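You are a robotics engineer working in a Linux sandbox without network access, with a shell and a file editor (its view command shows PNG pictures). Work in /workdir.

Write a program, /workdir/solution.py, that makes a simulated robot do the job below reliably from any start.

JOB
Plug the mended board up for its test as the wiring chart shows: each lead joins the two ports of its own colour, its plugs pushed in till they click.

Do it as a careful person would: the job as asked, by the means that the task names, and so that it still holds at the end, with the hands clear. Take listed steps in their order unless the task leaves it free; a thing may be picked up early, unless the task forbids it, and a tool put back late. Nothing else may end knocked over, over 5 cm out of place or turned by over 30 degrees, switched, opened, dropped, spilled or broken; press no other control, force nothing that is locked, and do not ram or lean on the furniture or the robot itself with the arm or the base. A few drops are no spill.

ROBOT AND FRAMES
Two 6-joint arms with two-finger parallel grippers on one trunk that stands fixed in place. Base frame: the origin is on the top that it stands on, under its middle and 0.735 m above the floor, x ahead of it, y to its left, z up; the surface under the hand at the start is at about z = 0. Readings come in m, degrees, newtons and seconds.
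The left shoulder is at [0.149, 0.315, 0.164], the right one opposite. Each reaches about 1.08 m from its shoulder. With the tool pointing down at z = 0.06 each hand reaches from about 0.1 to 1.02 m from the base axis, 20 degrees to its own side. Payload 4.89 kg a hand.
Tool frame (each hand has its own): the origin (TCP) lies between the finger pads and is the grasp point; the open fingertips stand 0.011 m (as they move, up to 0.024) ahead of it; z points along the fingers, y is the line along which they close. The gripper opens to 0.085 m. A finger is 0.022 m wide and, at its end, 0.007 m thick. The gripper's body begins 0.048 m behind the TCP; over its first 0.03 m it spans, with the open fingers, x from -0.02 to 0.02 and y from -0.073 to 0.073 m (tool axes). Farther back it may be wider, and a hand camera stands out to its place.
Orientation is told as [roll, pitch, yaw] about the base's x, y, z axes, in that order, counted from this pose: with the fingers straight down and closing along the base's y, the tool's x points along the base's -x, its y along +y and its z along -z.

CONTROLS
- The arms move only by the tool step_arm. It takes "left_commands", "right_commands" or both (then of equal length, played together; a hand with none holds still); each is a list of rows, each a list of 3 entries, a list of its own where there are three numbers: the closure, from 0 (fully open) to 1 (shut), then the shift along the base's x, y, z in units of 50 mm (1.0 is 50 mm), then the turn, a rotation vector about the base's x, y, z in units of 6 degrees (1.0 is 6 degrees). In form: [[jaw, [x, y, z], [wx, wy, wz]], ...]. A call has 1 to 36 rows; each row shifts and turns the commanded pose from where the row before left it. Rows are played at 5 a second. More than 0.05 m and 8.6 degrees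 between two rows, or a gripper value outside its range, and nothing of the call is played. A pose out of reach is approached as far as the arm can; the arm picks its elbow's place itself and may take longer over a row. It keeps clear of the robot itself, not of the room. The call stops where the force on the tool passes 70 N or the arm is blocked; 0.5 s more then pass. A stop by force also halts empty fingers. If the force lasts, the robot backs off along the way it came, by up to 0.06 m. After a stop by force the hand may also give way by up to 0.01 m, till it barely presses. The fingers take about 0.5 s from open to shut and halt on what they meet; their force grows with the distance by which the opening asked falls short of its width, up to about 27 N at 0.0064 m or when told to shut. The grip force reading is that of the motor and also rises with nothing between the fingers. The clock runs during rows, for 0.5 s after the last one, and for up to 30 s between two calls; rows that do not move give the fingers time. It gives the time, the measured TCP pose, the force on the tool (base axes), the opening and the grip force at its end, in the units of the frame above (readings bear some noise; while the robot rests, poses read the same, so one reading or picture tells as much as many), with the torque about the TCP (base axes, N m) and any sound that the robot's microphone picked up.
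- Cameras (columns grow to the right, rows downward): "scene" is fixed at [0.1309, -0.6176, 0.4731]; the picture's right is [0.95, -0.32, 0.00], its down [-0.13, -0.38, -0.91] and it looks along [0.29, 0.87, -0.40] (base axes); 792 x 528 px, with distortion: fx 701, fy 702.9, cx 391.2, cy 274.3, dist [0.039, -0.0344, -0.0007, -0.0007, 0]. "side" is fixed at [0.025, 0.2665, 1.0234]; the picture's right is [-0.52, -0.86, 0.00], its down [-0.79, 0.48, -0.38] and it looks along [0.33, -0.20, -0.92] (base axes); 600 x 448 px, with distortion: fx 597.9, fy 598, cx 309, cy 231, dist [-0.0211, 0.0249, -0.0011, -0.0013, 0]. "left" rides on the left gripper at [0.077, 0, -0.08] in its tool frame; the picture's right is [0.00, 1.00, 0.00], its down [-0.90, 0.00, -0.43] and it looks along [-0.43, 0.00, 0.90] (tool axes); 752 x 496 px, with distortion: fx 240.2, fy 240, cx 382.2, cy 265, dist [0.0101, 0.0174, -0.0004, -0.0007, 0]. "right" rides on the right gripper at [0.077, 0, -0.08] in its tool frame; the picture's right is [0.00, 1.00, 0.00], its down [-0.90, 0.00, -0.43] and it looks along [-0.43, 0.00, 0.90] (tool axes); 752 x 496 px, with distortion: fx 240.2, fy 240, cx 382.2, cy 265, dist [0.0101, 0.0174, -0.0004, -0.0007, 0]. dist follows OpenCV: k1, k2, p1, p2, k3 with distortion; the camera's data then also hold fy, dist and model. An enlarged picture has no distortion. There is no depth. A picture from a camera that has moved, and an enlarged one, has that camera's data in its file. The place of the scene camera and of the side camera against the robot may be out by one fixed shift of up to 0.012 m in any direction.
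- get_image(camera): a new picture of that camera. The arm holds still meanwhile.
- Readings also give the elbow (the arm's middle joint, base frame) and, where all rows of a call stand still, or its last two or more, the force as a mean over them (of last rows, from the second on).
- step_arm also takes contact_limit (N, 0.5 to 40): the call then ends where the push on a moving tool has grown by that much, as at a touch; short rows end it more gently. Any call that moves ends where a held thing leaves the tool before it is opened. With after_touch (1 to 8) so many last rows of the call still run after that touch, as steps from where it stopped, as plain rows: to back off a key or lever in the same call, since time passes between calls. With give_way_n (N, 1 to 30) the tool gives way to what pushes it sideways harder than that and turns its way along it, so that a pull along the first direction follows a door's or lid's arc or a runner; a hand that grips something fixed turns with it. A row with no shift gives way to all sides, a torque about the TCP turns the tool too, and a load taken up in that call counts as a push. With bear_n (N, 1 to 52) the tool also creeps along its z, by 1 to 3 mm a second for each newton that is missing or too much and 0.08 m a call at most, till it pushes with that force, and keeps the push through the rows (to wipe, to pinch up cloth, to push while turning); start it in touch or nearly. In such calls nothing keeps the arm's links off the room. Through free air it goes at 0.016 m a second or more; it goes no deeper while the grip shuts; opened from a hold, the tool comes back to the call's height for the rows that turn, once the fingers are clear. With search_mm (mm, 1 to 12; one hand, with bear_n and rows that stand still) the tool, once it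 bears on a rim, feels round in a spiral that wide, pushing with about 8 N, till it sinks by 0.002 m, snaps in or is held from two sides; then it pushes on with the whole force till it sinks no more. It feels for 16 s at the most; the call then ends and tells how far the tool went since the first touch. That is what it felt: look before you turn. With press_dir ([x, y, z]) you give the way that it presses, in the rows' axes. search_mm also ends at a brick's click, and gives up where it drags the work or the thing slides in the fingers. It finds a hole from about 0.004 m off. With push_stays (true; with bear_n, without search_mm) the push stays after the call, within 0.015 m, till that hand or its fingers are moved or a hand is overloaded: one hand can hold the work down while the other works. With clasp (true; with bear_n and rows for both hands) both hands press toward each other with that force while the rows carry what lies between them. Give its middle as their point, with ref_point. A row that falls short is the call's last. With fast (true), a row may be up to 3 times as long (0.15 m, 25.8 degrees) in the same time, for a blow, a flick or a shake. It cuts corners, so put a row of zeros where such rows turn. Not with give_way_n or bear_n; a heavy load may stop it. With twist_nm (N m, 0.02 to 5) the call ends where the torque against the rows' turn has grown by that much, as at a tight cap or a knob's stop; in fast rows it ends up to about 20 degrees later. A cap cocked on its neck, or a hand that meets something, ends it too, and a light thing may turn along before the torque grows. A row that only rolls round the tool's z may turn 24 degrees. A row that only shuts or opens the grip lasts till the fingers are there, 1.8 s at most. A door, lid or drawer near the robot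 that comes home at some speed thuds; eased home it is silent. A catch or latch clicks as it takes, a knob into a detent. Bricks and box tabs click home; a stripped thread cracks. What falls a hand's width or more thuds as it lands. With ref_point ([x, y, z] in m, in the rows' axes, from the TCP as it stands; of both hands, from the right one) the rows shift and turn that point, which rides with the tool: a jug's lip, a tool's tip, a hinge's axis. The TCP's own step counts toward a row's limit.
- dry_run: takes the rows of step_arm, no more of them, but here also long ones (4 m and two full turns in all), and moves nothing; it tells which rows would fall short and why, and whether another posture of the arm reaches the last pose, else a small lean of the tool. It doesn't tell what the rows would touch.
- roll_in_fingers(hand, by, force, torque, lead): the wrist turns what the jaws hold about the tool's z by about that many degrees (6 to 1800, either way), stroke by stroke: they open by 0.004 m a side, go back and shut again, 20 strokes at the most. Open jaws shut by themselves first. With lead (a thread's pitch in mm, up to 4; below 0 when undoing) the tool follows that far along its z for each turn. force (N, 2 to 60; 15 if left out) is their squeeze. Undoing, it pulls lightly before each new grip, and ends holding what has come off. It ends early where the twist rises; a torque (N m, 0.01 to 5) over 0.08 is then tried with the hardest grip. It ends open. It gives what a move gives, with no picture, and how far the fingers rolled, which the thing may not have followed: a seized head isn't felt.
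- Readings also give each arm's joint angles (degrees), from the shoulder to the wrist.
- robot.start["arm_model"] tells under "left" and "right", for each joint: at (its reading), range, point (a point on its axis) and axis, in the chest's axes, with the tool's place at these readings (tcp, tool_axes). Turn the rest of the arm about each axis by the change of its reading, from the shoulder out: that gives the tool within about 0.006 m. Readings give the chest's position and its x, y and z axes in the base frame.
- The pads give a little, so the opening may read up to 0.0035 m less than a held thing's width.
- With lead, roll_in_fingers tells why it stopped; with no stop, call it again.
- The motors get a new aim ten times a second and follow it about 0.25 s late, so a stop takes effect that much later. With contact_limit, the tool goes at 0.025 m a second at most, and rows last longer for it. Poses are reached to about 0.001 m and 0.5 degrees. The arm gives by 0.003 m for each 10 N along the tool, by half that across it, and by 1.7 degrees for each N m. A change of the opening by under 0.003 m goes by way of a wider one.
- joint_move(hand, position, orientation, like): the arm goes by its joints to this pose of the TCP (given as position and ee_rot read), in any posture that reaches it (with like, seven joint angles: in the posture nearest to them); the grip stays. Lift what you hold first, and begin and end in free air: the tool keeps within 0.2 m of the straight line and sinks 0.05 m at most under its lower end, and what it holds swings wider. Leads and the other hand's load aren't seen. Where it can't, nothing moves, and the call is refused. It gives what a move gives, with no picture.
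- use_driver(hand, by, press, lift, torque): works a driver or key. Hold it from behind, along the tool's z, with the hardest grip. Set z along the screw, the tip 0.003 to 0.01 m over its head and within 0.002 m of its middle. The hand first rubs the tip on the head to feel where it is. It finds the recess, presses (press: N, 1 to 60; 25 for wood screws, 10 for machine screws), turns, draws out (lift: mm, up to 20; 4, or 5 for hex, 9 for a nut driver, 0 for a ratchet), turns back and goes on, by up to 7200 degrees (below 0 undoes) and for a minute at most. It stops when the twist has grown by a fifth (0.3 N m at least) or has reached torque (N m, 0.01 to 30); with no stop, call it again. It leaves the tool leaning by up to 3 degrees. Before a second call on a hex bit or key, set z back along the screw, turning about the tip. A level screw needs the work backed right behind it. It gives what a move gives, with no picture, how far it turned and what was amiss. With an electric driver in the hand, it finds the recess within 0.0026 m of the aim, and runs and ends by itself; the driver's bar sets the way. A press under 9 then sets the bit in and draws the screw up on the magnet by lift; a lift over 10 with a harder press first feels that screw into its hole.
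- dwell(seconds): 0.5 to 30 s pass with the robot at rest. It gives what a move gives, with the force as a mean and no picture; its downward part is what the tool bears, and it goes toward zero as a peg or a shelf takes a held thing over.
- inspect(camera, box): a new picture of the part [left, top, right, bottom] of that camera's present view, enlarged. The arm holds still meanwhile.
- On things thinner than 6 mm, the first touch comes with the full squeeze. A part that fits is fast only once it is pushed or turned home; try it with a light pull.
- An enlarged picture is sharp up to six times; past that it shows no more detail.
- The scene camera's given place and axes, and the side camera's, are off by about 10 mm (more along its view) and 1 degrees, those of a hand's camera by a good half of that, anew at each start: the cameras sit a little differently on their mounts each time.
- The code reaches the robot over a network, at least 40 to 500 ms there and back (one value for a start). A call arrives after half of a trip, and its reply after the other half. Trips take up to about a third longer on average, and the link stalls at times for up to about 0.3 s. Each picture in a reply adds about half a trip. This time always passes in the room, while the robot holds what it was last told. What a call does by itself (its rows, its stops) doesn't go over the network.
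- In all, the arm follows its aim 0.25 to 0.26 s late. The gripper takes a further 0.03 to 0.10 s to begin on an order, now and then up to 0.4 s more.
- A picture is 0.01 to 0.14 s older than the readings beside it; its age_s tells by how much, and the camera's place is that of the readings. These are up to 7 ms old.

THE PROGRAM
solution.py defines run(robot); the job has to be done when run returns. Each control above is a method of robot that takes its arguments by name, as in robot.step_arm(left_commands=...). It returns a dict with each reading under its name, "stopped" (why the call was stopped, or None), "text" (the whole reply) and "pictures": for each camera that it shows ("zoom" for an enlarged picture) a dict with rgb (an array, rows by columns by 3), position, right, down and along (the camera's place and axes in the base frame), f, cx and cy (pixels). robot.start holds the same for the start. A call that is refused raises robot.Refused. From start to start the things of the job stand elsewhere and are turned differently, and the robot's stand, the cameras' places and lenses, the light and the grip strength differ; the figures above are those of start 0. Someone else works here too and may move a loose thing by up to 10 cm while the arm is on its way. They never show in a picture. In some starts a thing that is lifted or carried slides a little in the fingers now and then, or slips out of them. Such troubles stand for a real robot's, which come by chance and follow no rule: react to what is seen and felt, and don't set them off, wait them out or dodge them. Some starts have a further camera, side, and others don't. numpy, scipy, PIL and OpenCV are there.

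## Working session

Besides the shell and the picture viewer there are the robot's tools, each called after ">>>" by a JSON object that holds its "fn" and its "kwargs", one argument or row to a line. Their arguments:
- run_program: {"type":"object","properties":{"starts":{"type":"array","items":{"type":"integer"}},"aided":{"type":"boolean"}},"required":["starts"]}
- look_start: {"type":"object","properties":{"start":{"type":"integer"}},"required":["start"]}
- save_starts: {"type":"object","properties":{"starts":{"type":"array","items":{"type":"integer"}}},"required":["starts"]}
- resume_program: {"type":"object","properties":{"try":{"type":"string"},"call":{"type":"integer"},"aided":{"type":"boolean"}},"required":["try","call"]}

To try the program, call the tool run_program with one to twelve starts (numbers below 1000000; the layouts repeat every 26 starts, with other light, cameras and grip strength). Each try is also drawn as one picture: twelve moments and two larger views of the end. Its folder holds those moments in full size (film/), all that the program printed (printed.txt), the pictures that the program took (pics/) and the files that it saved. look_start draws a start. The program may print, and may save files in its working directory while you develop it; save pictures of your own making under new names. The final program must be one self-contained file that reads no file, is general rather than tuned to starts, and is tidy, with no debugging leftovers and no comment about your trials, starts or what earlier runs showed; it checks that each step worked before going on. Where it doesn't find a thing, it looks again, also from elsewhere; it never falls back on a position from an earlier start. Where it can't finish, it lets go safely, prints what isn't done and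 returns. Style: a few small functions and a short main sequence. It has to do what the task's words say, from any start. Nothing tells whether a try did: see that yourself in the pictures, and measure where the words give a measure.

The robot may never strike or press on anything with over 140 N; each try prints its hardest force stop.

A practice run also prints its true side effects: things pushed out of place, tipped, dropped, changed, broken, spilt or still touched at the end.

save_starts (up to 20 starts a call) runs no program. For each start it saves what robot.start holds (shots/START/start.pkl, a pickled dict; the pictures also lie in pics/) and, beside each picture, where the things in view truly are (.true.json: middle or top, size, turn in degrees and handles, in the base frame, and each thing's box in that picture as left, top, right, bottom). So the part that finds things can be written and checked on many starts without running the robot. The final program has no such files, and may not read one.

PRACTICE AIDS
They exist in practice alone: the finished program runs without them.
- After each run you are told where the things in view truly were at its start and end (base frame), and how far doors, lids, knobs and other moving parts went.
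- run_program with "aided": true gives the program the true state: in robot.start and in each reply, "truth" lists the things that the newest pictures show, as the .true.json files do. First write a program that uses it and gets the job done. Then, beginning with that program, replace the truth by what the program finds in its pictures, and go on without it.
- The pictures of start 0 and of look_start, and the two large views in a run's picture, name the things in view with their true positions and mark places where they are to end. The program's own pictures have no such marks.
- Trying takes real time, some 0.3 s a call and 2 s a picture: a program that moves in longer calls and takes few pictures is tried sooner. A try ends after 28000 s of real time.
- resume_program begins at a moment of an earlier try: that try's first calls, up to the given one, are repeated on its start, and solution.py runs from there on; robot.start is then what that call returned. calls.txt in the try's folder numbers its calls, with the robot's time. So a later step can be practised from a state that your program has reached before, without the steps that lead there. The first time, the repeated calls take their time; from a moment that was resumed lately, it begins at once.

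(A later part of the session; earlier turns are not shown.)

>>> {"fn": "run_program", "kwargs": {
  "starts": [0,4,14,16,19,20,23,24,25,11],
  "aided": true
}}

```text
start 0: the program ran to its end; ended at 358 s after 232 calls; force stops 0; side effects: none; picture: runs/017_start0/film.png
truly, at the start (base frame, m): blue lead middle [0.258, 0.0, 0.003]; blue plug middle [0.348, 0.046, 0.006], turned -78.0 degrees; blue plug middle [0.359, -0.005, 0.006], turned -78.0 degrees; green lead middle [0.154, 0.295, 0.003]; green plug middle [0.234, 0.358, 0.006], turned -67.0 degrees; green plug middle [0.254, 0.31, 0.006], turned -67.0 degrees; yellow lead middle [0.246, -0.086, 0.003]; yellow plug middle [0.341, -0.051, 0.006], turned -85.0 degrees; yellow plug middle [0.346, -0.103, 0.006], turned -85.0 degrees; red lead middle [0.218, 0.211, 0.003]; red plug middle [0.312, 0.249, 0.006], turned -83.0 degrees; red plug middle [0.319, 0.198, 0.006], turned -83.0 degrees; wiring chart middle [0.591, 0.166, 0.133], turned -90.0 degrees; red scrap tray middle [0.32, 0.595, 0.014], turned -90.0 degrees; new copper stator middle [0.41, 0.715, 0.019], turned -90.0 degrees; burnt stator middle [0.235, 0.715, 0.019], turned -90.0 degrees
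truly, at the end (base frame, m): blue lead middle [0.308, 0.334, 0.032]; blue plug middle [0.379, 0.236, 0.032], turned -90.0 degrees; blue plug middle [0.379, 0.425, 0.032], turned -90.0 degrees; green lead middle [0.286, 0.256, 0.016]; green plug middle [0.379, 0.32, 0.032], turned -90.0 degrees; green plug middle [0.379, 0.192, 0.032], turned -90.0 degrees; yellow lead middle [0.286, 0.084, 0.016]; yellow plug middle [0.379, 0.148, 0.032], turned -90.0 degrees; yellow plug middle [0.379, 0.02, 0.032], turned -90.0 degrees; red lead middle [0.306, 0.01, 0.03]; red plug middle [0.379, -0.085, 0.032], turned -90.0 degrees; red plug middle [0.379, 0.104, 0.032], turned -90.0 degrees; wiring chart middle [0.591, 0.166, 0.133], turned -90.0 degrees; white block capacitor middle [0.325, -0.32, 0.018], turned -90.0 degrees; power board leaflet middle [0.549, -0.49, 0.133], turned -90.0 degrees; finned heat sink middle [0.215, -0.305, 0.02], turned -90.0 degrees
All four leads are plugged in.

start 4: the program ran to its end; ended at 354 s after 224 calls; force stops 0; side effects: none; picture: runs/017_start4/film.png
truly, at the start (base frame, m): blue lead middle [0.268, 0.199, 0.003]; blue plug middle [0.369, 0.209, 0.006], turned -99.0 degrees; blue plug middle [0.36, 0.157, 0.006], turned -99.0 degrees; green lead middle [0.262, 0.368, 0.003]; green plug middle [0.334, 0.443, 0.006], turned -60.0 degrees; green plug middle [0.366, 0.378, 0.007], turned -68.0 degrees; yellow lead middle [0.263, -0.04, 0.003]; yellow plug middle [0.352, 0.008, 0.006], turned -77.0 degrees; yellow plug middle [0.364, -0.043, 0.006], turned -77.0 degrees; red lead middle [0.272, 0.359, 0.006]; red plug middle [0.365, 0.304, 0.006], turned -128.0 degrees; red plug middle [0.313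, 0.271, 0.006], turned -137.0 degrees; wiring chart middle [0.6, 0.166, 0.133], turned -90.0 degrees; new copper stator middle [0.41, 0.715, 0.019], turned -90.0 degrees; red scrap tray middle [0.32, 0.595, 0.014], turned -90.0 degrees; blower motor leaflet middle [0.584, 0.88, 0.133], turned -90.0 degrees
truly, at the end (base frame, m): blue lead middle [0.313, 0.348, 0.028]; blue plug middle [0.378, 0.236, 0.032], turned -90.0 degrees; blue plug middle [0.379, 0.425, 0.033], turned -90.0 degrees; green lead middle [0.286, 0.256, 0.017]; green plug middle [0.379, 0.32, 0.032], turned -90.0 degrees; green plug middle [0.379, 0.192, 0.032], turned -90.0 degrees; yellow lead middle [0.286, 0.083, 0.016]; yellow plug middle [0.379, 0.148, 0.032], turned -90.0 degrees; yellow plug middle [0.379, 0.02, 0.032], turned -90.0 degrees; red lead middle [0.304, 0.01, 0.029]; red plug middle [0.379, -0.085, 0.032], turned -90.0 degrees; red plug middle [0.379, 0.104, 0.032], turned -90.0 degrees; wiring chart middle [0.6, 0.166, 0.133], turned -90.0 degrees; white block capacitor middle [0.325, -0.32, 0.018], turned -90.0 degrees; power board leaflet middle [0.549, -0.49, 0.133], turned -90.0 degrees; finned heat sink middle [0.215, -0.305, 0.02], turned -90.0 degrees
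All four leads are plugged in.

start 14: the program ran to its end; ended at 329 s after 208 calls; force stops 0; side effects: none; picture: runs/017_start14/film.png
truly, at the start (base frame, m): blue lead middle [0.207, 0.002, 0.004]; blue plug middle [0.271, 0.071, 0.006], turned -62.0 degrees; blue plug middle [0.313, 0.03, 0.006], turned -68.0 degrees; green lead middle [0.25, 0.407, 0.003]; green plug middle [0.342, 0.448, 0.006], turned -81.0 degrees; green plug middle [0.35, 0.397, 0.006], turned -81.0 degrees; yellow lead middle [0.181, -0.026, 0.003]; yellow plug middle [0.283, -0.036, 0.007], turned -108.0 degrees; yellow plug middle [0.264, -0.083, 0.006], turned -110.0 degrees; red lead middle [0.193, 0.267, 0.003]; red plug middle [0.294, 0.277, 0.006], turned -99.0 degrees; red plug middle [0.285, 0.226, 0.006], turned -99.0 degrees; new copper stator middle [0.41, 0.715, 0.019], turned -90.0 degrees; red scrap tray middle [0.32, 0.595, 0.014], turned -90.0 degrees; wiring chart middle [0.593, 0.17, 0.133], turned -90.0 degrees; burnt stator middle [0.235, 0.715, 0.019], turned -90.0 degrees
truly, at the end (base frame, m): blue lead middle [0.306, 0.334, 0.028]; blue plug middle [0.379, 0.236, 0.032], turned -90.0 degrees; blue plug middle [0.379, 0.425, 0.032], turned -90.0 degrees; green lead middle [0.286, 0.256, 0.015]; green plug middle [0.379, 0.32, 0.032], turned -90.0 degrees; green plug middle [0.379, 0.192, 0.032], turned -90.0 degrees; yellow lead middle [0.286, 0.084, 0.017]; yellow plug middle [0.379, 0.148, 0.032], turned -89.0 degrees; yellow plug middle [0.379, 0.02, 0.032], turned -90.0 degrees; red lead middle [0.306, 0.01, 0.03]; red plug middle [0.379, -0.085, 0.032], turned -90.0 degrees; red plug middle [0.379, 0.104, 0.032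], turned -90.0 degrees; wiring chart middle [0.593, 0.17, 0.133], turned -90.0 degrees; white block capacitor middle [0.325, -0.32, 0.018], turned -90.0 degrees; power board leaflet middle [0.549, -0.49, 0.133], turned -90.0 degrees; finned heat sink middle [0.215, -0.305, 0.02], turned -90.0 degrees
All four leads are plugged in.

start 16: the program ran to its end; ended at 341 s after 224 calls; force stops 0; side effects: none; picture: runs/017_start16/film.png
truly, at the start (base frame, m): blue lead middle [0.279, 0.165, 0.003]; blue plug middle [0.379, 0.177, 0.006], turned -98.0 degrees; blue plug middle [0.372, 0.126, 0.006], turned -98.0 degrees; green lead middle [0.216, 0.324, 0.004]; green plug middle [0.283, 0.4, 0.006], turned -58.0 degrees; green plug middle [0.311, 0.355, 0.006], turned -56.0 degrees; yellow lead middle [0.314, -0.076, 0.003]; yellow plug middle [0.391, -0.011, 0.006], turned -65.0 degrees; yellow plug middle [0.413, -0.059, 0.006], turned -65.0 degrees; red lead middle [0.262, 0.308, 0.003]; red plug middle [0.361, 0.285, 0.006], turned -119.0 degrees; red plug middle [0.336, 0.239, 0.006], turned -117.0 degrees; new copper stator middle [0.46, 0.715, 0.019], turned -90.0 degrees; red scrap tray middle [0.37, 0.595, 0.014], turned -90.0 degrees; wiring chart middle [0.645, 0.187, 0.133], turned -89.0 degrees; blower motor leaflet middle [0.634, 0.88, 0.133], turned -90.0 degrees
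truly, at the end (base frame, m): blue lead middle [0.363, 0.348, 0.029]; blue plug middle [0.429, 0.236, 0.032], turned -90.0 degrees; blue plug middle [0.429, 0.425, 0.032], turned -90.0 degrees; green lead middle [0.336, 0.256, 0.017]; green plug middle [0.429, 0.32, 0.032], turned -90.0 degrees; green plug middle [0.429, 0.192, 0.032], turned -90.0 degrees; yellow lead middle [0.336, 0.084, 0.016]; yellow plug middle [0.429, 0.148, 0.032], turned -90.0 degrees; yellow plug middle [0.429, 0.02, 0.032], turned -90.0 degrees; red lead middle [0.355, 0.01, 0.028]; red plug middle [0.429, -0.085, 0.032], turned -90.0 degrees; red plug middle [0.429, 0.104, 0.032], turned -89.0 degrees; wiring chart middle [0.645, 0.187, 0.133], turned -89.0 degrees; white block capacitor middle [0.375, -0.32, 0.018], turned -90.0 degrees; finned heat sink middle [0.265, -0.305, 0.02], turned -90.0 degrees; blue parts carrier middle [0.32, -0.285, 0.005], turned -90.0 degrees
All four leads are plugged in.

start 19: the program ran to its end; ended at 349 s after 219 calls; force stops 0; side effects: none; picture: runs/017_start19/film.png
truly, at the start (base frame, m): blue lead middle [0.318, 0.316, 0.003]; blue plug middle [0.415, 0.352, 0.006], turned -124.0 degrees; blue plug middle [0.386, 0.308, 0.006], turned -124.0 degrees; green lead middle [0.232, 0.434, 0.003]; green plug middle [0.307, 0.501, 0.006], turned -63.0 degrees; green plug middle [0.331, 0.455, 0.006], turned -63.0 degrees; yellow lead middle [0.296, 0.083, 0.003]; yellow plug middle [0.392, 0.049, 0.006], turned -125.0 degrees; yellow plug middle [0.362, 0.006, 0.006], turned -125.0 degrees; red lead middle [0.253, 0.348, 0.003]; red plug middle [0.336, 0.405, 0.006], turned -70.0 degrees; red plug middle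 [0.353, 0.357, 0.006], turned -70.0 degrees; wiring chart middle [0.646, 0.277, 0.133], turned -91.0 degrees; burnt stator middle [0.285, 0.815, 0.019], turned -90.0 degrees; blue relay middle [0.375, -0.15, 0.014], turned -90.0 degrees; round buzzer middle [0.32, -0.15, 0.011], turned -90.0 degrees
truly, at the end (base frame, m): blue lead middle [0.352, 0.41, 0.019]; blue plug middle [0.429, 0.525, 0.032], turned -90.0 degrees; blue plug middle [0.429, 0.336, 0.032], turned -90.0 degrees; green lead middle [0.336, 0.357, 0.016]; green plug middle [0.429, 0.42, 0.032], turned -90.0 degrees; green plug middle [0.429, 0.292, 0.032], turned -90.0 degrees; yellow lead middle [0.336, 0.186, 0.015]; yellow plug middle [0.429, 0.248, 0.032], turned -90.0 degrees; yellow plug middle [0.429, 0.12, 0.032], turned -90.0 degrees; red lead middle [0.357, 0.109, 0.031]; red plug middle [0.429, 0.015, 0.032], turned -90.0 degrees; red plug middle [0.429, 0.204, 0.032], turned -90.0 degrees; wiring chart middle [0.646, 0.277, 0.133], turned -91.0 degrees; power board leaflet middle [0.599, -0.39, 0.133], turned -90.0 degrees; white block capacitor middle [0.375, -0.22, 0.018], turned -90.0 degrees; finned heat sink middle [0.265, -0.205, 0.02], turned -90.0 degrees
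All four leads are plugged in.

start 20: the program ran to its end; ended at 454 s after 289 calls; force stops 1, the hardest at 89 N; side effects: none; picture: runs/017_start20/film.png
truly, at the start (base frame, m): blue lead middle [0.209, 0.07, 0.003]; blue plug middle [0.281, 0.091, 0.006], turned -55.0 degrees; blue plug middle [0.311, 0.048, 0.006], turned -55.0 degrees; green lead middle [0.234, 0.295, 0.003]; green plug middle [0.296, 0.373, 0.006], turned -56.0 degrees; green plug middle [0.331, 0.331, 0.006], turned -56.0 degrees; yellow lead middle [0.148, 0.027, 0.003]; yellow plug middle [0.248, 0.041, 0.006], turned -97.0 degrees; yellow plug middle [0.241, -0.01, 0.006], turned -97.0 degrees; red lead middle [0.184, 0.257, 0.004]; red plug middle [0.287, 0.249, 0.006], turned -109.0 degrees; red plug middle [0.266, 0.2, 0.006], turned -108.0 degrees; wiring chart middle [0.592, 0.155, 0.133], turned -89.0 degrees; new copper stator middle [0.41, 0.715, 0.019], turned -90.0 degrees; red scrap tray middle [0.32, 0.595, 0.014], turned -90.0 degrees; blue relay middle [0.325, -0.25, 0.014], turned -90.0 degrees
truly, at the end (base frame, m): blue lead middle [0.362, 0.359, 0.023]; blue plug middle [0.379, 0.236, 0.032], turned -90.0 degrees; blue plug middle [0.379, 0.425, 0.032], turned -90.0 degrees; green lead middle [0.286, 0.256, 0.017]; green plug middle [0.379, 0.32, 0.032], turned -90.0 degrees; green plug middle [0.379, 0.192, 0.032], turned -90.0 degrees; yellow lead middle [0.287, 0.083, 0.016]; yellow plug middle [0.379, 0.148, 0.032], turned -90.0 degrees; yellow plug middle [0.379, 0.02, 0.032], turned -90.0 degrees; red lead middle [0.336, -0.001, 0.028]; red plug middle [0.379, -0.085, 0.032], turned -90.0 degrees; red plug middle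 [0.379, 0.104, 0.032], turned -90.0 degrees; wiring chart middle [0.592, 0.155, 0.133], turned -89.0 degrees; power board leaflet middle [0.549, -0.49, 0.133], turned -90.0 degrees; white block capacitor middle [0.325, -0.32, 0.018], turned -90.0 degrees; blue relay middle [0.325, -0.25, 0.014], turned -90.0 degrees
All four leads are plugged in.

start 23: the program ran to its end; ended at 450 s after 239 calls; force stops 0; side effects: none; picture: runs/017_start23/film.png
truly, at the start (base frame, m): blue lead middle [0.27, 0.053, 0.003]; blue plug middle [0.344, 0.121, 0.006], turned -62.0 degrees; blue plug middle [0.369, 0.076, 0.006], turned -61.0 degrees; green lead middle [0.139, 0.289, 0.003]; green plug middle [0.219, 0.35, 0.006], turned -68.0 degrees; green plug middle [0.239, 0.302, 0.006], turned -68.0 degrees; yellow lead middle [0.224, -0.03, 0.003]; yellow plug middle [0.325, -0.047, 0.006], turned -114.0 degrees; yellow plug middle [0.303, -0.093, 0.006], turned -116.0 degrees; red lead middle [0.205, 0.239, 0.003]; red plug middle [0.311, 0.249, 0.006], turned -117.0 degrees; red plug middle [0.288, 0.203, 0.006], turned -117.0 degrees; new copper stator middle [0.41, 0.715, 0.019], turned -90.0 degrees; blower motor leaflet middle [0.584, 0.88, 0.133], turned -90.0 degrees; red scrap tray middle [0.32, 0.595, 0.014], turned -90.0 degrees; wiring chart middle [0.597, 0.168, 0.133], turned -89.0 degrees
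truly, at the end (base frame, m): blue lead middle [0.306, 0.334, 0.031]; blue plug middle [0.379, 0.236, 0.032], turned -90.0 degrees; blue plug middle [0.379, 0.425, 0.032], turned -90.0 degrees; green lead middle [0.286, 0.256, 0.016]; green plug middle [0.379, 0.32, 0.032], turned -90.0 degrees; green plug middle [0.379, 0.192, 0.032], turned -90.0 degrees; yellow lead middle [0.286, 0.083, 0.016]; yellow plug middle [0.379, 0.148, 0.032], turned -89.0 degrees; yellow plug middle [0.379, 0.02, 0.032], turned -90.0 degrees; red lead middle [0.308, 0.006, 0.031]; red plug middle [0.379, -0.085, 0.032], turned -90.0 degrees; red plug middle [0.379, 0.104, 0.032], turned -90.0 degrees; wiring chart middle [0.597, 0.168, 0.133], turned -89.0 degrees; white block capacitor middle [0.325, -0.32, 0.018], turned -90.0 degrees; power board leaflet middle [0.549, -0.49, 0.133], turned -90.0 degrees; blue relay middle [0.325, -0.25, 0.014], turned -90.0 degrees
All four leads are plugged in.

start 24: the program ran to its end; ended at 810 s after 544 calls; force stops 0; side effects: none; picture: runs/017_start24/film.png
truly, at the start (base frame, m): blue lead middle [0.25, 0.174, 0.003]; blue plug middle [0.352, 0.201, 0.006], turned -109.0 degrees; blue plug middle [0.335, 0.152, 0.006], turned -109.0 degrees; green lead middle [0.215, 0.307, 0.003]; green plug middle [0.289, 0.375, 0.006], turned -62.0 degrees; green plug middle [0.313, 0.329, 0.006], turned -63.0 degrees; yellow lead middle [0.255, -0.072, 0.003]; yellow plug middle [0.353, -0.046, 0.006], turned -90.0 degrees; yellow plug middle [0.353, -0.098, 0.006], turned -90.0 degrees; red lead middle [0.186, 0.208, 0.003]; red plug middle [0.267, 0.243, 0.006], turned -84.0 degrees; red plug middle [0.291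, 0.229, 0.006], turned -73.0 degrees; burnt stator middle [0.235, 0.715, 0.019], turned -90.0 degrees; new copper stator middle [0.41, 0.715, 0.019], turned -90.0 degrees; wiring chart middle [0.596, 0.155, 0.133], turned -89.0 degrees; red scrap tray middle [0.32, 0.595, 0.014], turned -90.0 degrees
truly, at the end (base frame, m): blue lead middle [0.257, 0.17, 0.012]; blue plug middle [0.112, 0.143, 0.006], turned 116.0 degrees; blue plug middle [0.379, 0.236, 0.032], turned -90.0 degrees; green lead middle [0.286, 0.256, 0.016]; green plug middle [0.379, 0.32, 0.032], turned -90.0 degrees; green plug middle [0.379, 0.192, 0.032], turned -90.0 degrees; yellow lead middle [0.286, 0.087, 0.016]; yellow plug middle [0.379, 0.148, 0.032], turned -89.0 degrees; yellow plug middle [0.379, 0.02, 0.032], turned -90.0 degrees; red lead middle [0.338, 0.005, 0.02]; red plug middle [0.379, -0.085, 0.032], turned -90.0 degrees; red plug middle [0.379, 0.104, 0.032], turned -90.0 degrees; wiring chart middle [0.596, 0.155, 0.133], turned -89.0 degrees; white block capacitor middle [0.325, -0.32, 0.018], turned -90.0 degrees; power board leaflet middle [0.549, -0.49, 0.133], turned -90.0 degrees; blue relay middle [0.325, -0.25, 0.014], turned -90.0 degrees
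Not done: not plugged in at both ends: blue.

start 25: the program ran to its end; ended at 406 s after 203 calls; force stops 0; side effects: none; picture: runs/017_start25/film.png
truly, at the start (base frame, m): blue lead middle [0.202, 0.185, 0.004]; blue plug middle [0.302, 0.198, 0.007], turned -100.0 degrees; blue plug middle [0.291, 0.122, 0.006], turned -113.0 degrees; green lead middle [0.277, 0.311, 0.003]; green plug middle [0.37, 0.303, 0.006], turned -97.0 degrees; green plug middle [0.364, 0.251, 0.006], turned -97.0 degrees; yellow lead middle [0.211, -0.022, 0.003]; yellow plug middle [0.307, -0.055, 0.006], turned -124.0 degrees; yellow plug middle [0.278, -0.098, 0.006], turned -124.0 degrees; red lead middle [0.216, 0.181, 0.005]; red plug middle [0.274, 0.264, 0.006], turned -52.0 degrees; red plug middle [0.306, 0.226, 0.006], turned -49.0 degrees; wiring chart middle [0.595, 0.251, 0.133], turned -90.0 degrees; new copper stator middle [0.41, 0.715, 0.019], turned -90.0 degrees; red scrap tray middle [0.32, 0.595, 0.014], turned -90.0 degrees; blower motor leaflet middle [0.584, 0.88, 0.133], turned -90.0 degrees
truly, at the end (base frame, m): blue lead middle [0.306, 0.34, 0.032]; blue plug middle [0.379, 0.425, 0.032], turned 90.0 degrees; blue plug middle [0.379, 0.236, 0.032], turned 90.0 degrees; green lead middle [0.288, 0.268, 0.016]; green plug middle [0.379, 0.32, 0.032], turned -90.0 degrees; green plug middle [0.379, 0.192, 0.032], turned -90.0 degrees; yellow lead middle [0.286, 0.086, 0.016]; yellow plug middle [0.379, 0.148, 0.032], turned -90.0 degrees; yellow plug middle [0.379, 0.02, 0.032], turned -90.0 degrees; red lead middle [0.324, -0.003, 0.024]; red plug middle [0.379, -0.085, 0.032], turned -90.0 degrees; red plug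 middle [0.379, 0.104, 0.032], turned -90.0 degrees; wiring chart middle [0.595, 0.251, 0.133], turned -90.0 degrees; white block capacitor middle [0.325, -0.32, 0.018], turned -90.0 degrees; power board leaflet middle [0.549, -0.49, 0.133], turned -90.0 degrees; finned heat sink middle [0.215, -0.305, 0.02], turned -90.0 degrees
All four leads are plugged in.

start 11: the program ran to its end; ended at 437 s after 277 calls; force stops 0; side effects: none; picture: runs/017_start11/film.png
truly, at the start (base frame, m): blue lead middle [0.247, 0.133, 0.003]; blue plug middle [0.347, 0.125, 0.006], turned -109.0 degrees; blue plug middle [0.33, 0.076, 0.006], turned -109.0 degrees; green lead middle [0.254, 0.462, 0.003]; green plug middle [0.355, 0.461, 0.006], turned -106.0 degrees; green plug middle [0.341, 0.411, 0.006], turned -106.0 degrees; yellow lead middle [0.125, 0.096, 0.003]; yellow plug middle [0.223, 0.07, 0.006], turned -120.0 degrees; yellow plug middle [0.196, 0.025, 0.006], turned -120.0 degrees; red lead middle [0.179, 0.255, 0.003]; red plug middle [0.28, 0.267, 0.006], turned -98.0 degrees; red plug middle [0.273, 0.216, 0.006], turned -98.0 degrees; wiring chart middle [0.596, 0.247, 0.133], turned -90.0 degrees; blue relay middle [0.325, -0.2, 0.014], turned -90.0 degrees; red scrap tray middle [0.32, 0.645, 0.014], turned -90.0 degrees; round buzzer middle [0.27, -0.2, 0.011], turned -90.0 degrees
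truly, at the end (base frame, m): blue lead middle [0.318, 0.386, 0.031]; blue plug middle [0.379, 0.475, 0.032], turned 90.0 degrees; blue plug middle [0.379, 0.286, 0.032], turned -90.0 degrees; green lead middle [0.286, 0.306, 0.017]; green plug middle [0.379, 0.37, 0.032], turned -90.0 degrees; green plug middle [0.379, 0.242, 0.032], turned -90.0 degrees; yellow lead middle [0.287, 0.136, 0.015]; yellow plug middle [0.379, 0.198, 0.033], turned -90.0 degrees; yellow plug middle [0.379, 0.07, 0.032], turned -90.0 degrees; red lead middle [0.307, 0.06, 0.028]; red plug middle [0.379, -0.035, 0.032], turned -90.0 degrees; red plug middle [0.379, 0.154, 0.032], turned -89.0 degrees; wiring chart middle [0.596, 0.247, 0.133], turned -90.0 degrees; power board leaflet middle [0.549, -0.44, 0.133], turned -90.0 degrees; white block capacitor middle [0.325, -0.27, 0.018], turned -90.0 degrees; finned heat sink middle [0.215, -0.255, 0.02], turned -90.0 degrees
All four leads are plugged in.
```

```bash
cd /workdir && python3 dev/sum.py 017 && grep -n "89\.\|force" runs/017_start20/log.txt | grep -i "stop" | head
```

```text
017_start0  b b!stop Y. Y. R. R. g[lean25]!reach!miss@205 g(-2,4,34)[lean25] G[lean25]<n7,p-24> G. B. B<n10,p-8>++++++++
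017_start4  b!stop b Y. Y. R^. R(-10,0,27)!stop. g G. G. B. B<n10,p-11>++++++++
017_start11  b b^!stop r!stop Y(-5,4,34)!DROP!thud^! Y(-10,4,34)^. Y. r(-10,0,27) R. R. G. G. B[flip]^ B<n8,p10> B<n10,p-11>++++++++
017_start14  b^!stop Y. Y. r R. R. G. G. B. B.++++++++
017_start16  b b Y. Y. R^. R. g[lean25] G. G. B. B.++++++++
017_start19  b^ Y^. Y. R. R. g G. G. B^. B[lean25]<n10,p-24>++++++++
017_start20  b^!stop Y. b(-5,4,34)!stop!miss@112 b(-2,0,34)!pop^ None None None None None None None None Y^. Y. R^. R. g[lean25] G. G. B. B.++++++++
017_start23  b^ Y. Y. R^. R. g[lean25] G[lean25] G. G. B<n10,p7> B(-5,0,27).++++++++
017_start24  b^ Y. Y. r(-5,0,27)!stop R^. R[flip] R[flip] R[flip] R[flip] R. g[lean25] G. G. B. B[flip] B[flip] B[flip]!stop B[flip] B[flip]!stop B[flip]!stop B[flip] B[flip] B[flip] B[flip]!stop B[flip]!stop B[flip] NONE+++ -0.9+++ None NONE+++++++ None NONE+++++++ None NONE+++++++ None NONE+++ -0.9+++ None NONE+++++++ None
017_start25  b^ Y^. Y. R^. R. G. G. B<n9,p-8> B.++++++++
44:    mv 71.0 l 5 [0.1698 0.1376 0.0241] [80.2, -0.1, -0.2] 0.0179 [0.1, 0.0, 0.6] stopped in row 5 (left hand): the force on the tool changed by as much as was asked; the commanded pose now li
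80:    mv 109.8 l 3 [0.2011 0.1331 0.0358] [57.4, -0.1, 0.4] 0.0204 [0.2, -0.8, 2.4] stops so far: 1, the hardest at 89 N stopped in row 1 (left hand): the force on the tool passed its limit at 89 N (the readings are from after the 
103:    mv 141.9 l 16 [ 0.1478 -0.0748  0.3849] [89.8, 0.1, -0.1] 0.0187 [0.9, 0.4, -0.7] stops so far: 1, the hardest at 89 N
104:    mv 143.3 l 4 [ 0.1471 -0.0636  0.3144] [89.8, 0.1, -0.2] 0.0187 [0.0, -0.6, 0.1] stops so far: 1, the hardest at 89 N
105:    mv 145.7 l 9 [0.1487 0.0752 0.215 ] [89.8, 0.1, -0.2] 0.0187 [-0.8, 0.2, 0.0] stops so far: 1, the hardest at 89 N
106:    mv 147.8 l 8 [0.1488 0.137  0.0744] [89.8, 0.1, -0.1] 0.0187 [-0.1, 0.0, -0.1] stops so far: 1, the hardest at 89 N
108:    mv 148.6 l 1 [0.149  0.1371 0.0754] [89.8, 0.1, -0.1] 0.0187 [-0.6, 0.4, -0.3] stops so far: 1, the hardest at 89 N
109:    mv 149.4 l 1 [0.1491 0.1373 0.0742] [89.8, 0.1, -0.1] 0.0187 [-0.2, -0.2, -0.5] stops so far: 1, the hardest at 89 N
110:    mv 151.9 l 5 [0.1483 0.1374 0.0251] [89.8, 0.1, -0.1] 0.0187 [-0.2, 0.6, 0.0] stops so far: 1, the hardest at 89 N
111:    mv 153.3 l 3 [0.1483 0.1374 0.025 ] [89.8, 0.1, -0.1] 0.0459 [-0.1, -0.1, 0.0] stops so far: 1, the hardest at 89 N
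```

View /workdir/runs/017_start24/film.png

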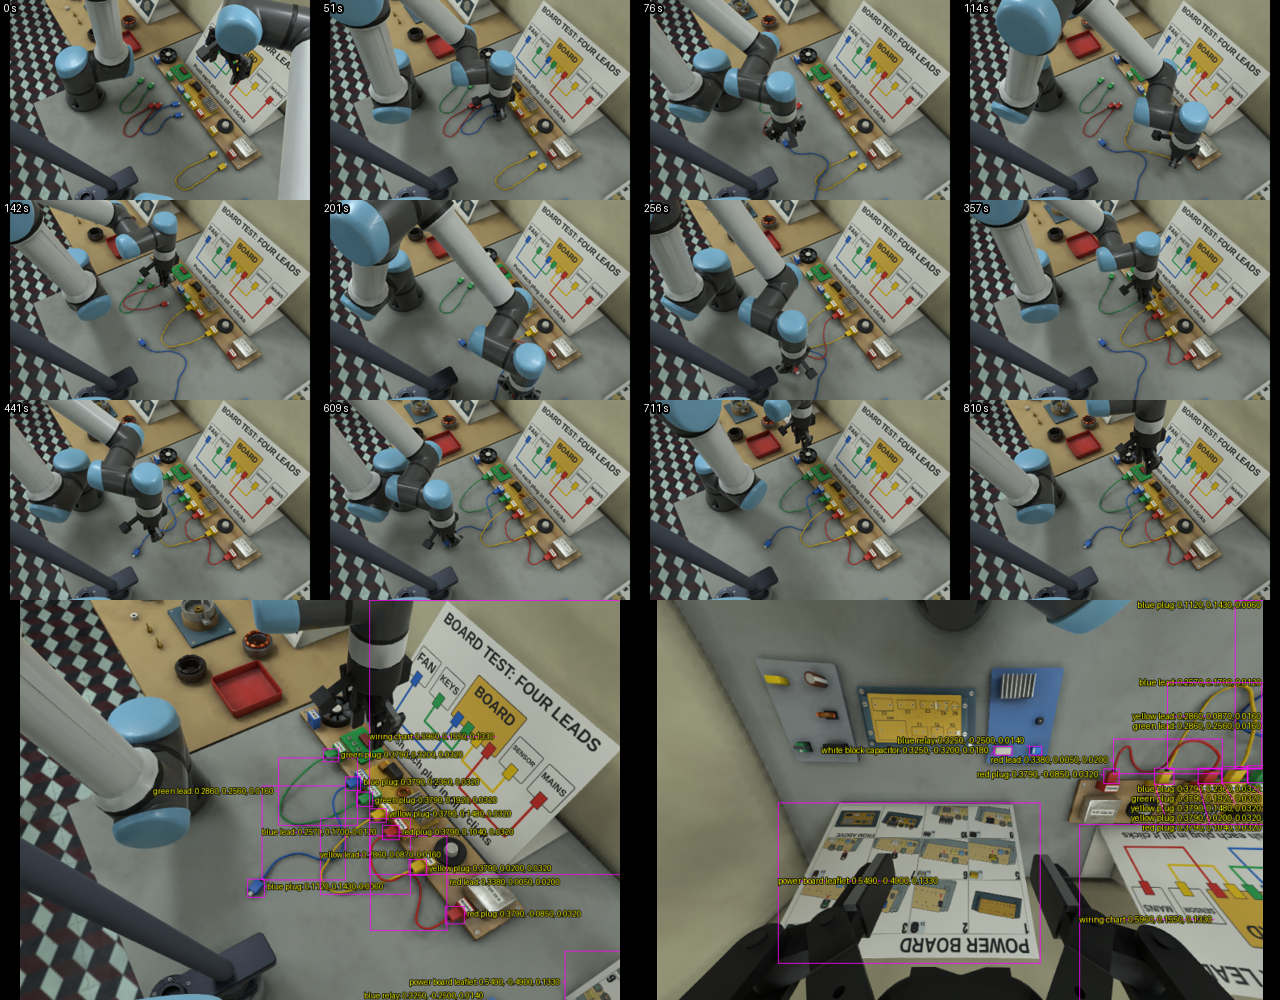

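```bash
cd /workdir && grep -v "shot" runs/017_start24/log.txt | awk '/next_step t=3[89]/,/next_step t=5/' | cut -c1-230 | head -90
```

```text
next_step t=387.1 b(0.159,0.119,101|1.23) -> [0.3777 0.236  0.0325] [0.0s]
    mv 390.1 l 9 [0.2194 0.1191 0.1091] [-0.1, 0.2, -0.3] 0.0268 [-0.4, 0.4, -0.4]
choose_grip t=390.1 b(0.160,0.120,100|1.33) (-5, 0, 0, 34) true ('b', [0.159, 0.12, 0.006], 101.0, 88) [0.1s]
choose_pose t=390.1 (array([0.1604, 0.1154, 0.0255]), array([100.,   0.,   0.]), 0) [0.0s]
    mv 394.3 l 15 [0.1609 0.1147 0.0706] [100.1, 0.1, -0.2] 0.0335 [-0.1, 0.7, 0.5]
    mv 396.7 l 5 [0.1613 0.1147 0.0254] [100.0, 0.1, -0.1] 0.0335 [0.3, 0.1, -0.7]
    mv 398.3 l 3 [0.1613 0.1148 0.0254] [100.0, 0.1, -0.1] 0.0179 [0.7, 0.3, -0.4]
    mv 399.5 l 3 [0.1608 0.1153 0.0754] [100.0, 0.0, -0.1] 0.0179 [-0.4, -1.0, 0.5]
take t=399.5 Hold(offset=array([ 0.0058,  0.    , -0.0194]), flip=0, lean=np.float64(0.0)) [0.2s]
parking_spot t=399.5 [0.1588 0.1201 0.006 ] [0.1s]
    mv 403.2 l 15 [0.3312 0.2352 0.0752] [0.1, 0.4, -0.1] 0.0179 [-0.6, 1.1, -0.1]
    mv 404.4 l 3 [0.3518 0.2352 0.0522] [0.2, 0.3, -0.1] 0.0179 [-0.1, -0.9, 0.5]
held_pose t=404.4 [  5.7   0.3 -19.5] 0.5 n=10 true (array([  5.3,  -0.2, -19.2]), (1.0, 89)) [0.3s]
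    mv 405.9 l 2 [0.3593 0.235  0.0519] [-0.1, -2.3, -0.2] 0.0179 [0.2, 0.8, 0.1]
    mv 410.0 l 3 [0.3733 0.2356 0.0513] [-0.2, 0.1, 0.9] 0.0179 [-0.9, 0.3, -0.1] the left tool went since the first touch: [0.0069, 0.0001, 0.0008] heard: snap stopped in row 3 (left hand): it sank and bears again, or is held fro
    mv 411.4 l 3 [0.3732 0.2356 0.0512] [-0.2, 0.1, 0.9] 0.0269 [0.1, 0.0, 0.3]
    mv 412.6 l 3 [0.3733 0.2354 0.1018] [-0.2, 0.0, 0.8] 0.0269 [-0.6, -0.6, 0.3]
plug_in t=412.6 OK None [0.4s]
    mv 414.9 l 8 [0.3486 0.1703 0.269 ] [0.1, 10.0, -0.2] 0.0269 [-0.2, 0.3, -0.1]
survey t=414.9 b(0.151,-0.016,-141|1.24) [0.6s]
next_step t=414.9 b(0.151,-0.016,-141|1.24) -> [0.3778 0.4249 0.0325] [0.0s]
    mv 418.4 l 11 [ 0.2111 -0.016   0.1091] [0.1, 0.0, -0.2] 0.0269 [-0.1, 0.1, -0.4]
choose_grip t=418.4 b(0.154,-0.013,-142|1.33) (-5, 0, 0, 34) true ('b', [0.153, -0.014, 0.006], 218.0, 90) [0.1s]
choose_pose t=418.4 (array([ 0.1577, -0.0103,  0.0255]), array([38.5,  0. ,  0. ]), np.float64(180.0)) [0.0s]
    mv 420.7 l 6 [ 0.1566 -0.011   0.0693] [38.4, -0.1, -0.2] 0.0336 [-0.5, -0.2, 0.1]
    mv 423.1 l 5 [ 0.1576 -0.0115  0.0252] [38.3, -0.1, -0.2] 0.0336 [0.5, -0.1, 0.2]
    mv 424.6 l 3 [ 0.1578 -0.011   0.0247] [38.3, -0.1, -0.2] 0.0183 [0.0, 1.0, 0.1]
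    mv 425.8 l 3 [ 0.1576 -0.0104  0.0753] [38.3, 0.0, -0.2] 0.0183 [0.2, 0.3, 0.5]
take t=425.8 Hold(offset=array([-0.0047,  0.    , -0.0187]), flip=np.float64(180.0), lean=np.float64(0.0)) [0.2s]
parking_spot t=425.8 [0.1688 0.1001 0.006 ] [0.1s]
    mv 426.7 l 1 [ 0.1576 -0.0104  0.0749] [38.3, 0.0, -0.2] 0.0183 [0.5, 0.6, 0.6]
    mv 429.1 l 9 [0.1671 0.1052 0.0742] [100.0, -0.1, -0.2] 0.0183 [0.2, -0.1, 0.2]
    mv 431.6 l 5 [0.1673 0.1047 0.0261] [99.9, -0.1, -0.2] 0.0183 [-0.5, 0.0, -0.6]
    mv 433.1 l 3 [0.1673 0.1047 0.026 ] [99.9, -0.1, -0.2] 0.046 [0.6, -0.3, -0.2]
    mv 434.2 l 3 [0.1677 0.1049 0.0761] [99.9, 0.0, -0.2] 0.046 [0.3, 0.4, 0.1]
    mv 438.3 l 17 [0.3496 0.1698 0.2687] [0.0, 9.9, -0.2] 0.046 [0.2, -0.4, 0.0]
survey t=438.3 b(0.121,0.097,-152|1.26) [0.5s]
next_step t=438.3 b(0.121,0.097,-152|1.26) -> [0.3778 0.4249 0.0325] [0.0s]
    mv 441.4 l 9 [0.1815 0.097  0.1078] [0.1, 0.1, 0.0] 0.046 [0.3, 0.8, -0.9]
choose_grip t=441.4 b(0.123,0.098,-150|1.33) (-5, 0, 0, 34) true ('b', [0.122, 0.097, 0.006], 208.0, 90) [0.1s]
choose_pose t=441.4 (array([0.1273, 0.1003, 0.0255]), array([30.,  0.,  0.]), np.float64(180.0)) [0.0s]
    mv 443.5 l 5 [0.1269 0.1005 0.0686] [30.0, -0.2, 0.0] 0.0341 [0.0, -0.4, 0.7]
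    mv 445.9 l 5 [0.1274 0.1008 0.0241] [29.9, -0.1, 0.0] 0.0341 [0.3, -0.2, 0.2]
    mv 447.3 l 3 [0.1273 0.1008 0.0242] [29.9, -0.1, 0.0] 0.0182 [0.4, -0.1, 0.7]
    mv 448.5 l 3 [0.1272 0.1009 0.0747] [29.9, -0.1, 0.0] 0.0182 [-0.2, -0.5, 0.1]
take t=448.5 Hold(offset=array([-0.0052,  0.    , -0.0182]), flip=np.float64(180.0), lean=np.float64(0.0)) [0.2s]
parking_spot t=448.5 [0.1588 0.1201 0.006 ] [0.1s]
    mv 449.4 l 1 [0.1273 0.1008 0.0745] [29.9, -0.1, 0.0] 0.0182 [0.4, 0.3, -0.1]
    mv 452.2 l 11 [0.1578 0.1255 0.0727] [100.0, -0.2, -0.4] 0.0182 [0.1, -0.7, -0.6]
    mv 454.8 l 5 [0.1585 0.1257 0.0244] [99.8, 0.2, -0.1] 0.0182 [0.7, 0.0, -0.7]
    mv 456.2 l 3 [0.1585 0.1257 0.0244] [99.8, 0.2, -0.1] 0.0457 [-0.3, 0.2, -0.4]
    mv 457.4 l 3 [0.158  0.1263 0.0733] [99.8, 0.3, -0.1] 0.0457 [0.1, -0.6, -0.2]
    mv 461.4 l 17 [0.3491 0.1706 0.2677] [-0.1, 10.2, -0.1] 0.0457 [0.5, -1.3, 0.1]
survey t=461.4 b(0.117,0.119,-155|1.25) [0.7s]
next_step t=461.4 b(0.117,0.119,-155|1.25) -> [0.3778 0.4249 0.0325] [0.0s]
    mv 464.6 l 9 [0.1758 0.121  0.107 ] [0.0, -0.1, 0.1] 0.0457 [-0.5, 0.7, -0.2]
choose_grip t=464.6 b(0.119,0.120,-154|1.33) (-5, 0, 0, 34) true ('b', [0.118, 0.12, 0.006], 206.0, 90) [0.1s]
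choose_pose t=464.6 (array([0.1237, 0.1226, 0.0255]), array([26.5,  0. ,  0. ]), np.float64(180.0)) [0.0s]
    mv 466.6 l 4 [0.1233 0.1242 0.067 ] [26.5, -0.1, 0.2] 0.0334 [-0.7, 0.3, 0.5]
    mv 469.0 l 5 [0.1239 0.1232 0.0234] [26.4, 0.0, 0.1] 0.0334 [1.2, 0.6, 0.3]
    mv 470.4 l 3 [0.124  0.1227 0.0241] [26.4, 0.0, 0.0] 0.0176 [0.6, -1.4, 2.1]
    mv 471.6 l 3 [0.1236 0.1235 0.0731] [26.4, 0.0, 0.0] 0.0176 [-0.5, 0.3, -0.7]
take t=471.6 Hold(offset=array([-0.0053,  0.    , -0.0181]), flip=np.float64(180.0), lean=np.float64(0.0)) [0.2s]
parking_spot t=471.6 [0.1488 0.1401 0.006 ] [0.1s]
    mv 472.4 l 1 [0.1236 0.1234 0.0734] [26.4, 0.0, 0.0] 0.0176 [-0.4, 0.0, 0.4]
    mv 475.2 l 11 [0.1478 0.1467 0.0715] [99.9, 0.1, -0.3] 0.0176 [0.1, 0.5, 0.1]
    mv 478.1 l 5 [0.1474 0.1468 0.0244] [99.7, 0.0, -0.2] 0.0176 [0.2, -1.0, 1.0] stopped in row 5 (left hand): the force on the tool changed by as much as was asked; the commanded pose now li
    mv 479.5 l 3 [0.1473 0.1468 0.0243] [99.7, 0.0, -0.2] 0.0458 [-0.4, 0.4, -0.8]
    mv 480.7 l 3 [0.1474 0.147  0.073 ] [99.8, 0.1, -0.3] 0.0458 [-0.6, 0.6, -0.3]
    mv 484.7 l 17 [0.349  0.1702 0.2687] [0.2, 10.1, 0.1] 0.0455 [0.1, 0.4, 0.5]
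survey t=484.7 b(0.111,0.146,-160|1.25) [0.6s]
next_step t=484.7 b(0.111,0.146,-160|1.25) -> [0.3778 0.4249 0.0325] [0.0s]
    mv 487.8 l 9 [0.1713 0.1462 0.108 ] [0.3, -0.2, 0.0] 0.0455 [-0.1, 0.0, -0.7]
choose_grip t=487.8 b(0.113,0.146,-158|1.33) (-5, 0, 0, 34) true ('b', [0.112, 0.146, 0.006], 201.0, 90) [0.1s]
choose_pose t=487.8 (array([0.1179, 0.1482, 0.0255]), array([22.,  0.,  0.]), np.float64(180.0)) [0.0s]
    mv 489.8 l 4 [0.1178 0.1485 0.0688] [21.9, -0.2, 0.0] 0.0335 [0.2, 0.5, -0.3]
    mv 492.2 l 5 [0.1182 0.1485 0.0241] [21.8, -0.1, 0.0] 0.0335 [0.4, 0.0, 0.6]
    mv 493.6 l 3 [0.1181 0.1485 0.0245] [22.3, -0.1, 0.0] 0.0183 [0.9, 0.7, 1.2]
    mv 494.8 l 3 [0.1177 0.1487 0.0738] [22.3, -0.1, 0.1] 0.0183 [0.6, 0.4, -0.3]
take t=494.8 Hold(offset=array([-0.0053,  0.    , -0.0185]), flip=np.float64(180.0), lean=np.float64(0.0)) [0.2s]
parking_spot t=494.8 [0.1488 0.1401 0.006 ] [0.1s]
    mv 495.7 l 1 [0.1178 0.1485 0.0737] [22.3, -0.1, 0.0] 0.0183 [-0.5, -0.6, -0.3]
    mv 498.7 l 12 [0.1483 0.1465 0.0736] [100.0, 0.1, -0.1] 0.0183 [-0.4, -0.6, 0.3]
    mv 501.3 l 5 [0.1477 0.1466 0.0247] [99.9, 0.0, 0.0] 0.0183 [0.3, -0.3, -0.1]
    mv 502.7 l 3 [0.1478 0.1466 0.0246] [99.9, 0.0, 0.0] 0.0463 [-0.3, 0.3, 0.9]
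    mv 503.9 l 3 [0.1474 0.1465 0.0741] [99.9, 0.1, 0.0] 0.0454 [-0.3, 0.0, -0.3]
    mv 507.9 l 17 [0.3487 0.1705 0.268 ] [0.2, 9.8, 0.2] 0.0454 [-0.1, 0.4, -0.6]
survey t=507.9 b(0.112,0.147,-159|1.25) [0.7s]
next_step t=507.9 b(0.112,0.147,-159|1.25) -> [0.3778 0.4249 0.0325] [0.0s]
```

```bash
cd /workdir && sed -n 28,104p runs/017_start20/log.txt | cut -c1-260
```

```text
choose_grip t=45.6 b(0.282,0.091,35|1.33) (-5, 0, 0, 34) true ('b', [0.281, 0.091, 0.006], 35.0, 90) [0.1s]
choose_pose t=45.6 (array([0.2782, 0.0879, 0.0255]), array([35.,  0.,  0.]), 0) [0.0s]
    mv 47.8 l 6 [0.2776 0.0892 0.0703] [35.2, -0.1, 0.0] 0.0346 [0.9, -0.3, 0.3]
    mv 50.1 l 5 [0.2791 0.0889 0.0243] [35.0, 0.0, 0.0] 0.0346 [-0.7, 0.6, 0.1]
    mv 51.5 l 3 [0.2791 0.0888 0.0242] [35.0, 0.0, 0.0] 0.0179 [-0.7, 0.2, 0.0]
    mv 52.7 l 3 [0.2777 0.0885 0.0747] [35.0, 0.0, 0.0] 0.0179 [0.4, 0.6, 0.4]
take t=52.7 Hold(offset=array([ 0.0037,  0.    , -0.0182]), flip=0, lean=np.float64(0.0)) [0.3s]
parking_spot t=52.7 [0.1695 0.1402 0.006 ] [0.1s]
    mv 56.7 l 16 [0.2539 0.0715 0.3883] [35.0, 0.0, 0.1] 0.0179 [-0.4, -0.2, -1.6]
    mv 60.4 l 16 [ 0.134  -0.0665  0.382 ] [80.2, -0.1, -0.2] 0.0179 [-0.4, -0.1, -0.5]
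    mv 61.8 l 4 [ 0.1367 -0.0543  0.3135] [80.2, -0.1, -0.3] 0.0179 [0.7, -0.2, -0.7]
    mv 64.2 l 9 [0.1597 0.0782 0.212 ] [80.2, 0.0, -0.3] 0.0179 [-0.2, 0.2, 0.2]
    mv 66.4 l 8 [0.1714 0.138  0.0728] [80.2, 0.0, -0.3] 0.0179 [-0.3, -0.5, -0.4]
hoist t=66.4 True [ 0.1291 -0.0997  0.006 ] [0.1695 0.1402 0.006 ] [0.0s]
    mv 67.1 l 1 [0.1705 0.1384 0.0739] [80.2, -0.1, -0.2] 0.0179 [-0.4, 0.6, 0.9]
    mv 67.9 l 1 [0.1706 0.1381 0.0729] [80.2, -0.1, -0.2] 0.0179 [1.0, -1.1, -1.1]
    mv 71.0 l 5 [0.1698 0.1376 0.0241] [80.2, -0.1, -0.2] 0.0179 [0.1, 0.0, 0.6] stopped in row 5 (left hand): the force on the tool changed by as much as was asked; the commanded pose now li
    mv 72.4 l 3 [0.1698 0.1376 0.024 ] [80.2, -0.1, -0.2] 0.0462 [-0.8, -0.2, -0.9]
    mv 73.5 l 3 [0.1695 0.1375 0.0756] [80.2, 0.0, -0.2] 0.0462 [1.3, -0.1, 1.1]
    mv 76.9 l 14 [0.3505 0.1691 0.2694] [0.5, 10.1, 0.3] 0.0462 [-0.1, 0.7, 0.5]
  shot 11 survey
survey t=76.9 r(0.266,0.200,-18|1.31) r(0.287,0.249,-18|1.31) y(0.248,0.041,-8|1.25) y(0.241,-0.010,-8|1.24) b(0.172,0.140,76|1.23) g(0.331,0.331,36|1.20) g(0.296,0.374,40|1.19) b(0.104,-0.089,-51|1.04) [1.3s]
next_step t=76.9 y(0.248,0.041,-8|1.25) -> [0.3786 0.1478 0.0325] [0.0s]
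    mv 80.5 l 8 [0.3076 0.0408 0.1082] [0.1, 0.1, 0.2] 0.0462 [-0.5, -0.5, 0.2]
  shot 12 take
choose_grip t=80.5 y(0.249,0.041,-6|1.32) (-5, 0, 0, 34) true ('y', [0.248, 0.041, 0.006], -7.0, 90) [0.1s]
choose_pose t=80.5 (array([0.2438, 0.0416, 0.0255]), array([-6.,  0.,  0.]), 0) [0.0s]
    mv 82.2 l 3 [0.2442 0.0415 0.0686] [-5.9, 0.2, 0.1] 0.0336 [-0.5, -0.3, 0.5]
    mv 84.6 l 5 [0.2436 0.0419 0.0241] [-5.9, 0.2, 0.1] 0.0336 [0.3, -0.2, 1.2]
    mv 86.0 l 3 [0.2436 0.0419 0.0243] [-5.9, 0.2, 0.1] 0.0177 [-1.2, -0.2, 0.2]
    mv 87.1 l 3 [0.2446 0.0418 0.0756] [-5.9, 0.2, 0.1] 0.0177 [-0.7, 0.2, -0.1]
take t=87.1 Hold(offset=array([ 0.0053,  0.    , -0.0183]), flip=0, lean=np.float64(0.0)) [0.2s]
parking_spot t=87.1 [0.2493 0.0401 0.006 ] [0.1s]
    mv 89.2 l 7 [0.3347 0.149  0.0742] [0.0, 0.3, 0.4] 0.0177 [-0.4, 0.2, -0.3]
    mv 90.4 l 3 [0.3537 0.1485 0.0505] [0.0, 0.0, 0.3] 0.0177 [0.1, 0.1, -0.5]
  shot 13 measure_hold
held_pose t=90.4 [  4.9  -0.1 -18.9] -0.3 n=10 true (array([  4.3,   0.4, -18.5]), (0.0, 90)) [0.2s]
    mv 91.7 l 2 [0.3619 0.148  0.0516] [-0.1, -1.5, 0.2] 0.0177 [0.4, 0.0, 0.4]
    mv 95.2 l 3 [0.375  0.1477 0.0501] [0.0, 0.6, 0.0] 0.0177 [-1.4, 0.4, 0.1] the left tool went since the first touch: [0.008, -0.0007, -0.0005] heard: snap stopped in row 3 (left hand): it sank and bears again, or is held from two sides; the commanded pose 
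    mv 96.6 l 3 [0.375  0.1477 0.0501] [0.0, 0.6, 0.0] 0.0268 [-0.1, -0.3, -0.3]
    mv 97.7 l 3 [0.3749 0.148  0.1015] [0.0, 0.6, 0.0] 0.0268 [0.0, -1.6, 0.1]
plug_in t=97.7 OK None [0.3s]
    mv 99.7 l 7 [0.3484 0.1716 0.2695] [0.0, 10.1, 0.0] 0.0268 [-0.1, 0.5, 0.2]
  shot 14 survey
survey t=99.7 r(0.266,0.200,-18|1.32) r(0.287,0.249,-18|1.30) y(0.252,-0.012,-68|1.29) g(0.331,0.331,36|1.21) b(0.204,0.137,57|1.19) g(0.296,0.374,39|1.19) b(0.103,-0.089,-50|1.07) [1.6s]
next_step t=99.7 b(0.204,0.137,57|1.19) -> None [0.0s]
    mv 103.6 l 8 [0.2634 0.1377 0.1111] [0.1, -0.1, -0.1] 0.0268 [0.2, 0.4, 0.1]
  shot 15 take
choose_grip t=103.6 b(0.205,0.138,58|1.27) (-5, 0, 4, 34) true ('b', [0.203, 0.138, 0.007], 57.0, 90) [0.1s]
choose_pose t=103.6 (array([0.2018, 0.1336, 0.0295]), array([57.5,  0. ,  0. ]), 0) [0.0s]
    mv 106.5 l 9 [0.2022 0.1336 0.0743] [57.4, 0.0, -0.2] 0.0341 [0.0, -0.4, -1.0]
    mv 108.8 l 5 [0.201  0.1337 0.0294] [57.3, 0.0, -0.2] 0.0341 [0.5, 0.1, 0.7]
    mv 109.8 l 3 [0.2011 0.1331 0.0358] [57.4, -0.1, 0.4] 0.0204 [0.2, -0.8, 2.4] stops so far: 1, the hardest at 89 N stopped in row 1 (left hand): the force on the tool passed its limit at 89 N (the readings are from after the 
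    mv 111.6 l 3 [0.2014 0.1329 0.0359] [57.4, -0.1, 0.2] 0.0343 [-0.7, 0.2, 0.3] stops so far: 1, the hardest at 89 N
    mv 112.8 l 3 [0.2007 0.1332 0.087 ] [57.4, -0.1, 0.2] 0.0343 [-0.6, 0.2, 0.6] stops so far: 1, the hardest at 89 N
take t=112.8 None [0.2s]
    mv 115.6 l 11 [0.3192 0.0502 0.2193] [-0.1, 10.2, -0.2] 0.0343 [-0.8, 0.1, -0.1] stops so far: 1, the hardest at 89 N
  shot 16 survey
    mv 119.7 l 10 [0.3707 0.2914 0.2201] [-0.1, 10.2, -0.3] 0.0343 [0.5, 0.2, -0.3] stops so far: 1, the hardest at 89 N
  shot 17 survey
    mv 123.1 l 8 [0.2699 0.1417 0.2491] [-0.1, 10.2, -0.2] 0.0343 [0.3, 0.3, -0.4] stops so far: 1, the hardest at 89 N
  shot 18 survey
survey t=123.1 r(0.287,0.249,-19|1.32) r(0.266,0.200,-18|1.31) y(0.258,-0.020,-74|1.29) g(0.331,0.330,34|1.29) g(0.296,0.372,34|1.26) b(0.099,-0.095,-48|1.15) b(0.195,0.144,68|0.97) [3.8s]
next_step t=123.1 b(0.195,0.144,68|0.97) -> None [0.0s]
    mv 126.3 l 7 [0.254  0.1435 0.1108] [-0.1, 0.2, -0.2] 0.0343 [-0.9, -0.6, 1.2] stops so far: 1, the hardest at 89 N
  shot 19 take
choose_grip t=126.3 b(0.197,0.144,66|1.12) (-2, 0, 0, 34) true ('b', [0.196, 0.143, 0.007], 65.0, 89) [0.1s]
choose_pose t=126.3 (array([0.1957, 0.142 , 0.0255]), array([65.5,  0. ,  0. ]), 0) [0.0s]
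    mv 129.3 l 10 [0.1954 0.1415 0.0691] [65.6, 0.2, -0.1] 0.0343 [-0.6, -0.5, -0.1] stops so far: 1, the hardest at 89 N
    mv 131.7 l 5 [0.1939 0.1422 0.0249] [65.5, 0.2, 0.0] 0.0343 [-0.1, 0.0, 0.9] stops so far: 1, the hardest at 89 N
    mv 133.0 l 3 [0.1938 0.1422 0.0251] [65.5, 0.2, 0.0] 0.0181 [-0.3, 0.4, 1.0] stops so far: 1, the hardest at 89 N
    mv 134.2 l 3 [0.1947 0.1423 0.0752] [65.5, -0.2, -0.3] 0.0181 [1.0, -0.6, -0.2] stops so far: 1, the hardest at 89 N
take t=134.2 Hold(offset=array([ 0.0026,  0.    , -0.0191]), flip=0, lean=np.float64(0.0)) [0.2s]
parking_spot t=134.2 [0.1495 0.1403 0.006 ] [0.1s]
    mv 138.1 l 16 [0.181  0.1151 0.389 ] [65.5, -0.1, -0.2] 0.0187 [0.4, -1.0, -0.8] heard: pop stops so far: 1, the hardest at 89 N
    mv 141.9 l 16 [ 0.1478 -0.0748  0.3849] [89.8, 0.1, -0.1] 0.0187 [0.9, 0.4, -0.7] stops so far: 1, the hardest at 89 N
    mv 143.3 l 4 [ 0.1471 -0.0636  0.3144] [89.8, 0.1, -0.2] 0.0187 [0.0, -0.6, 0.1] stops so far: 1, the hardest at 89 N
```

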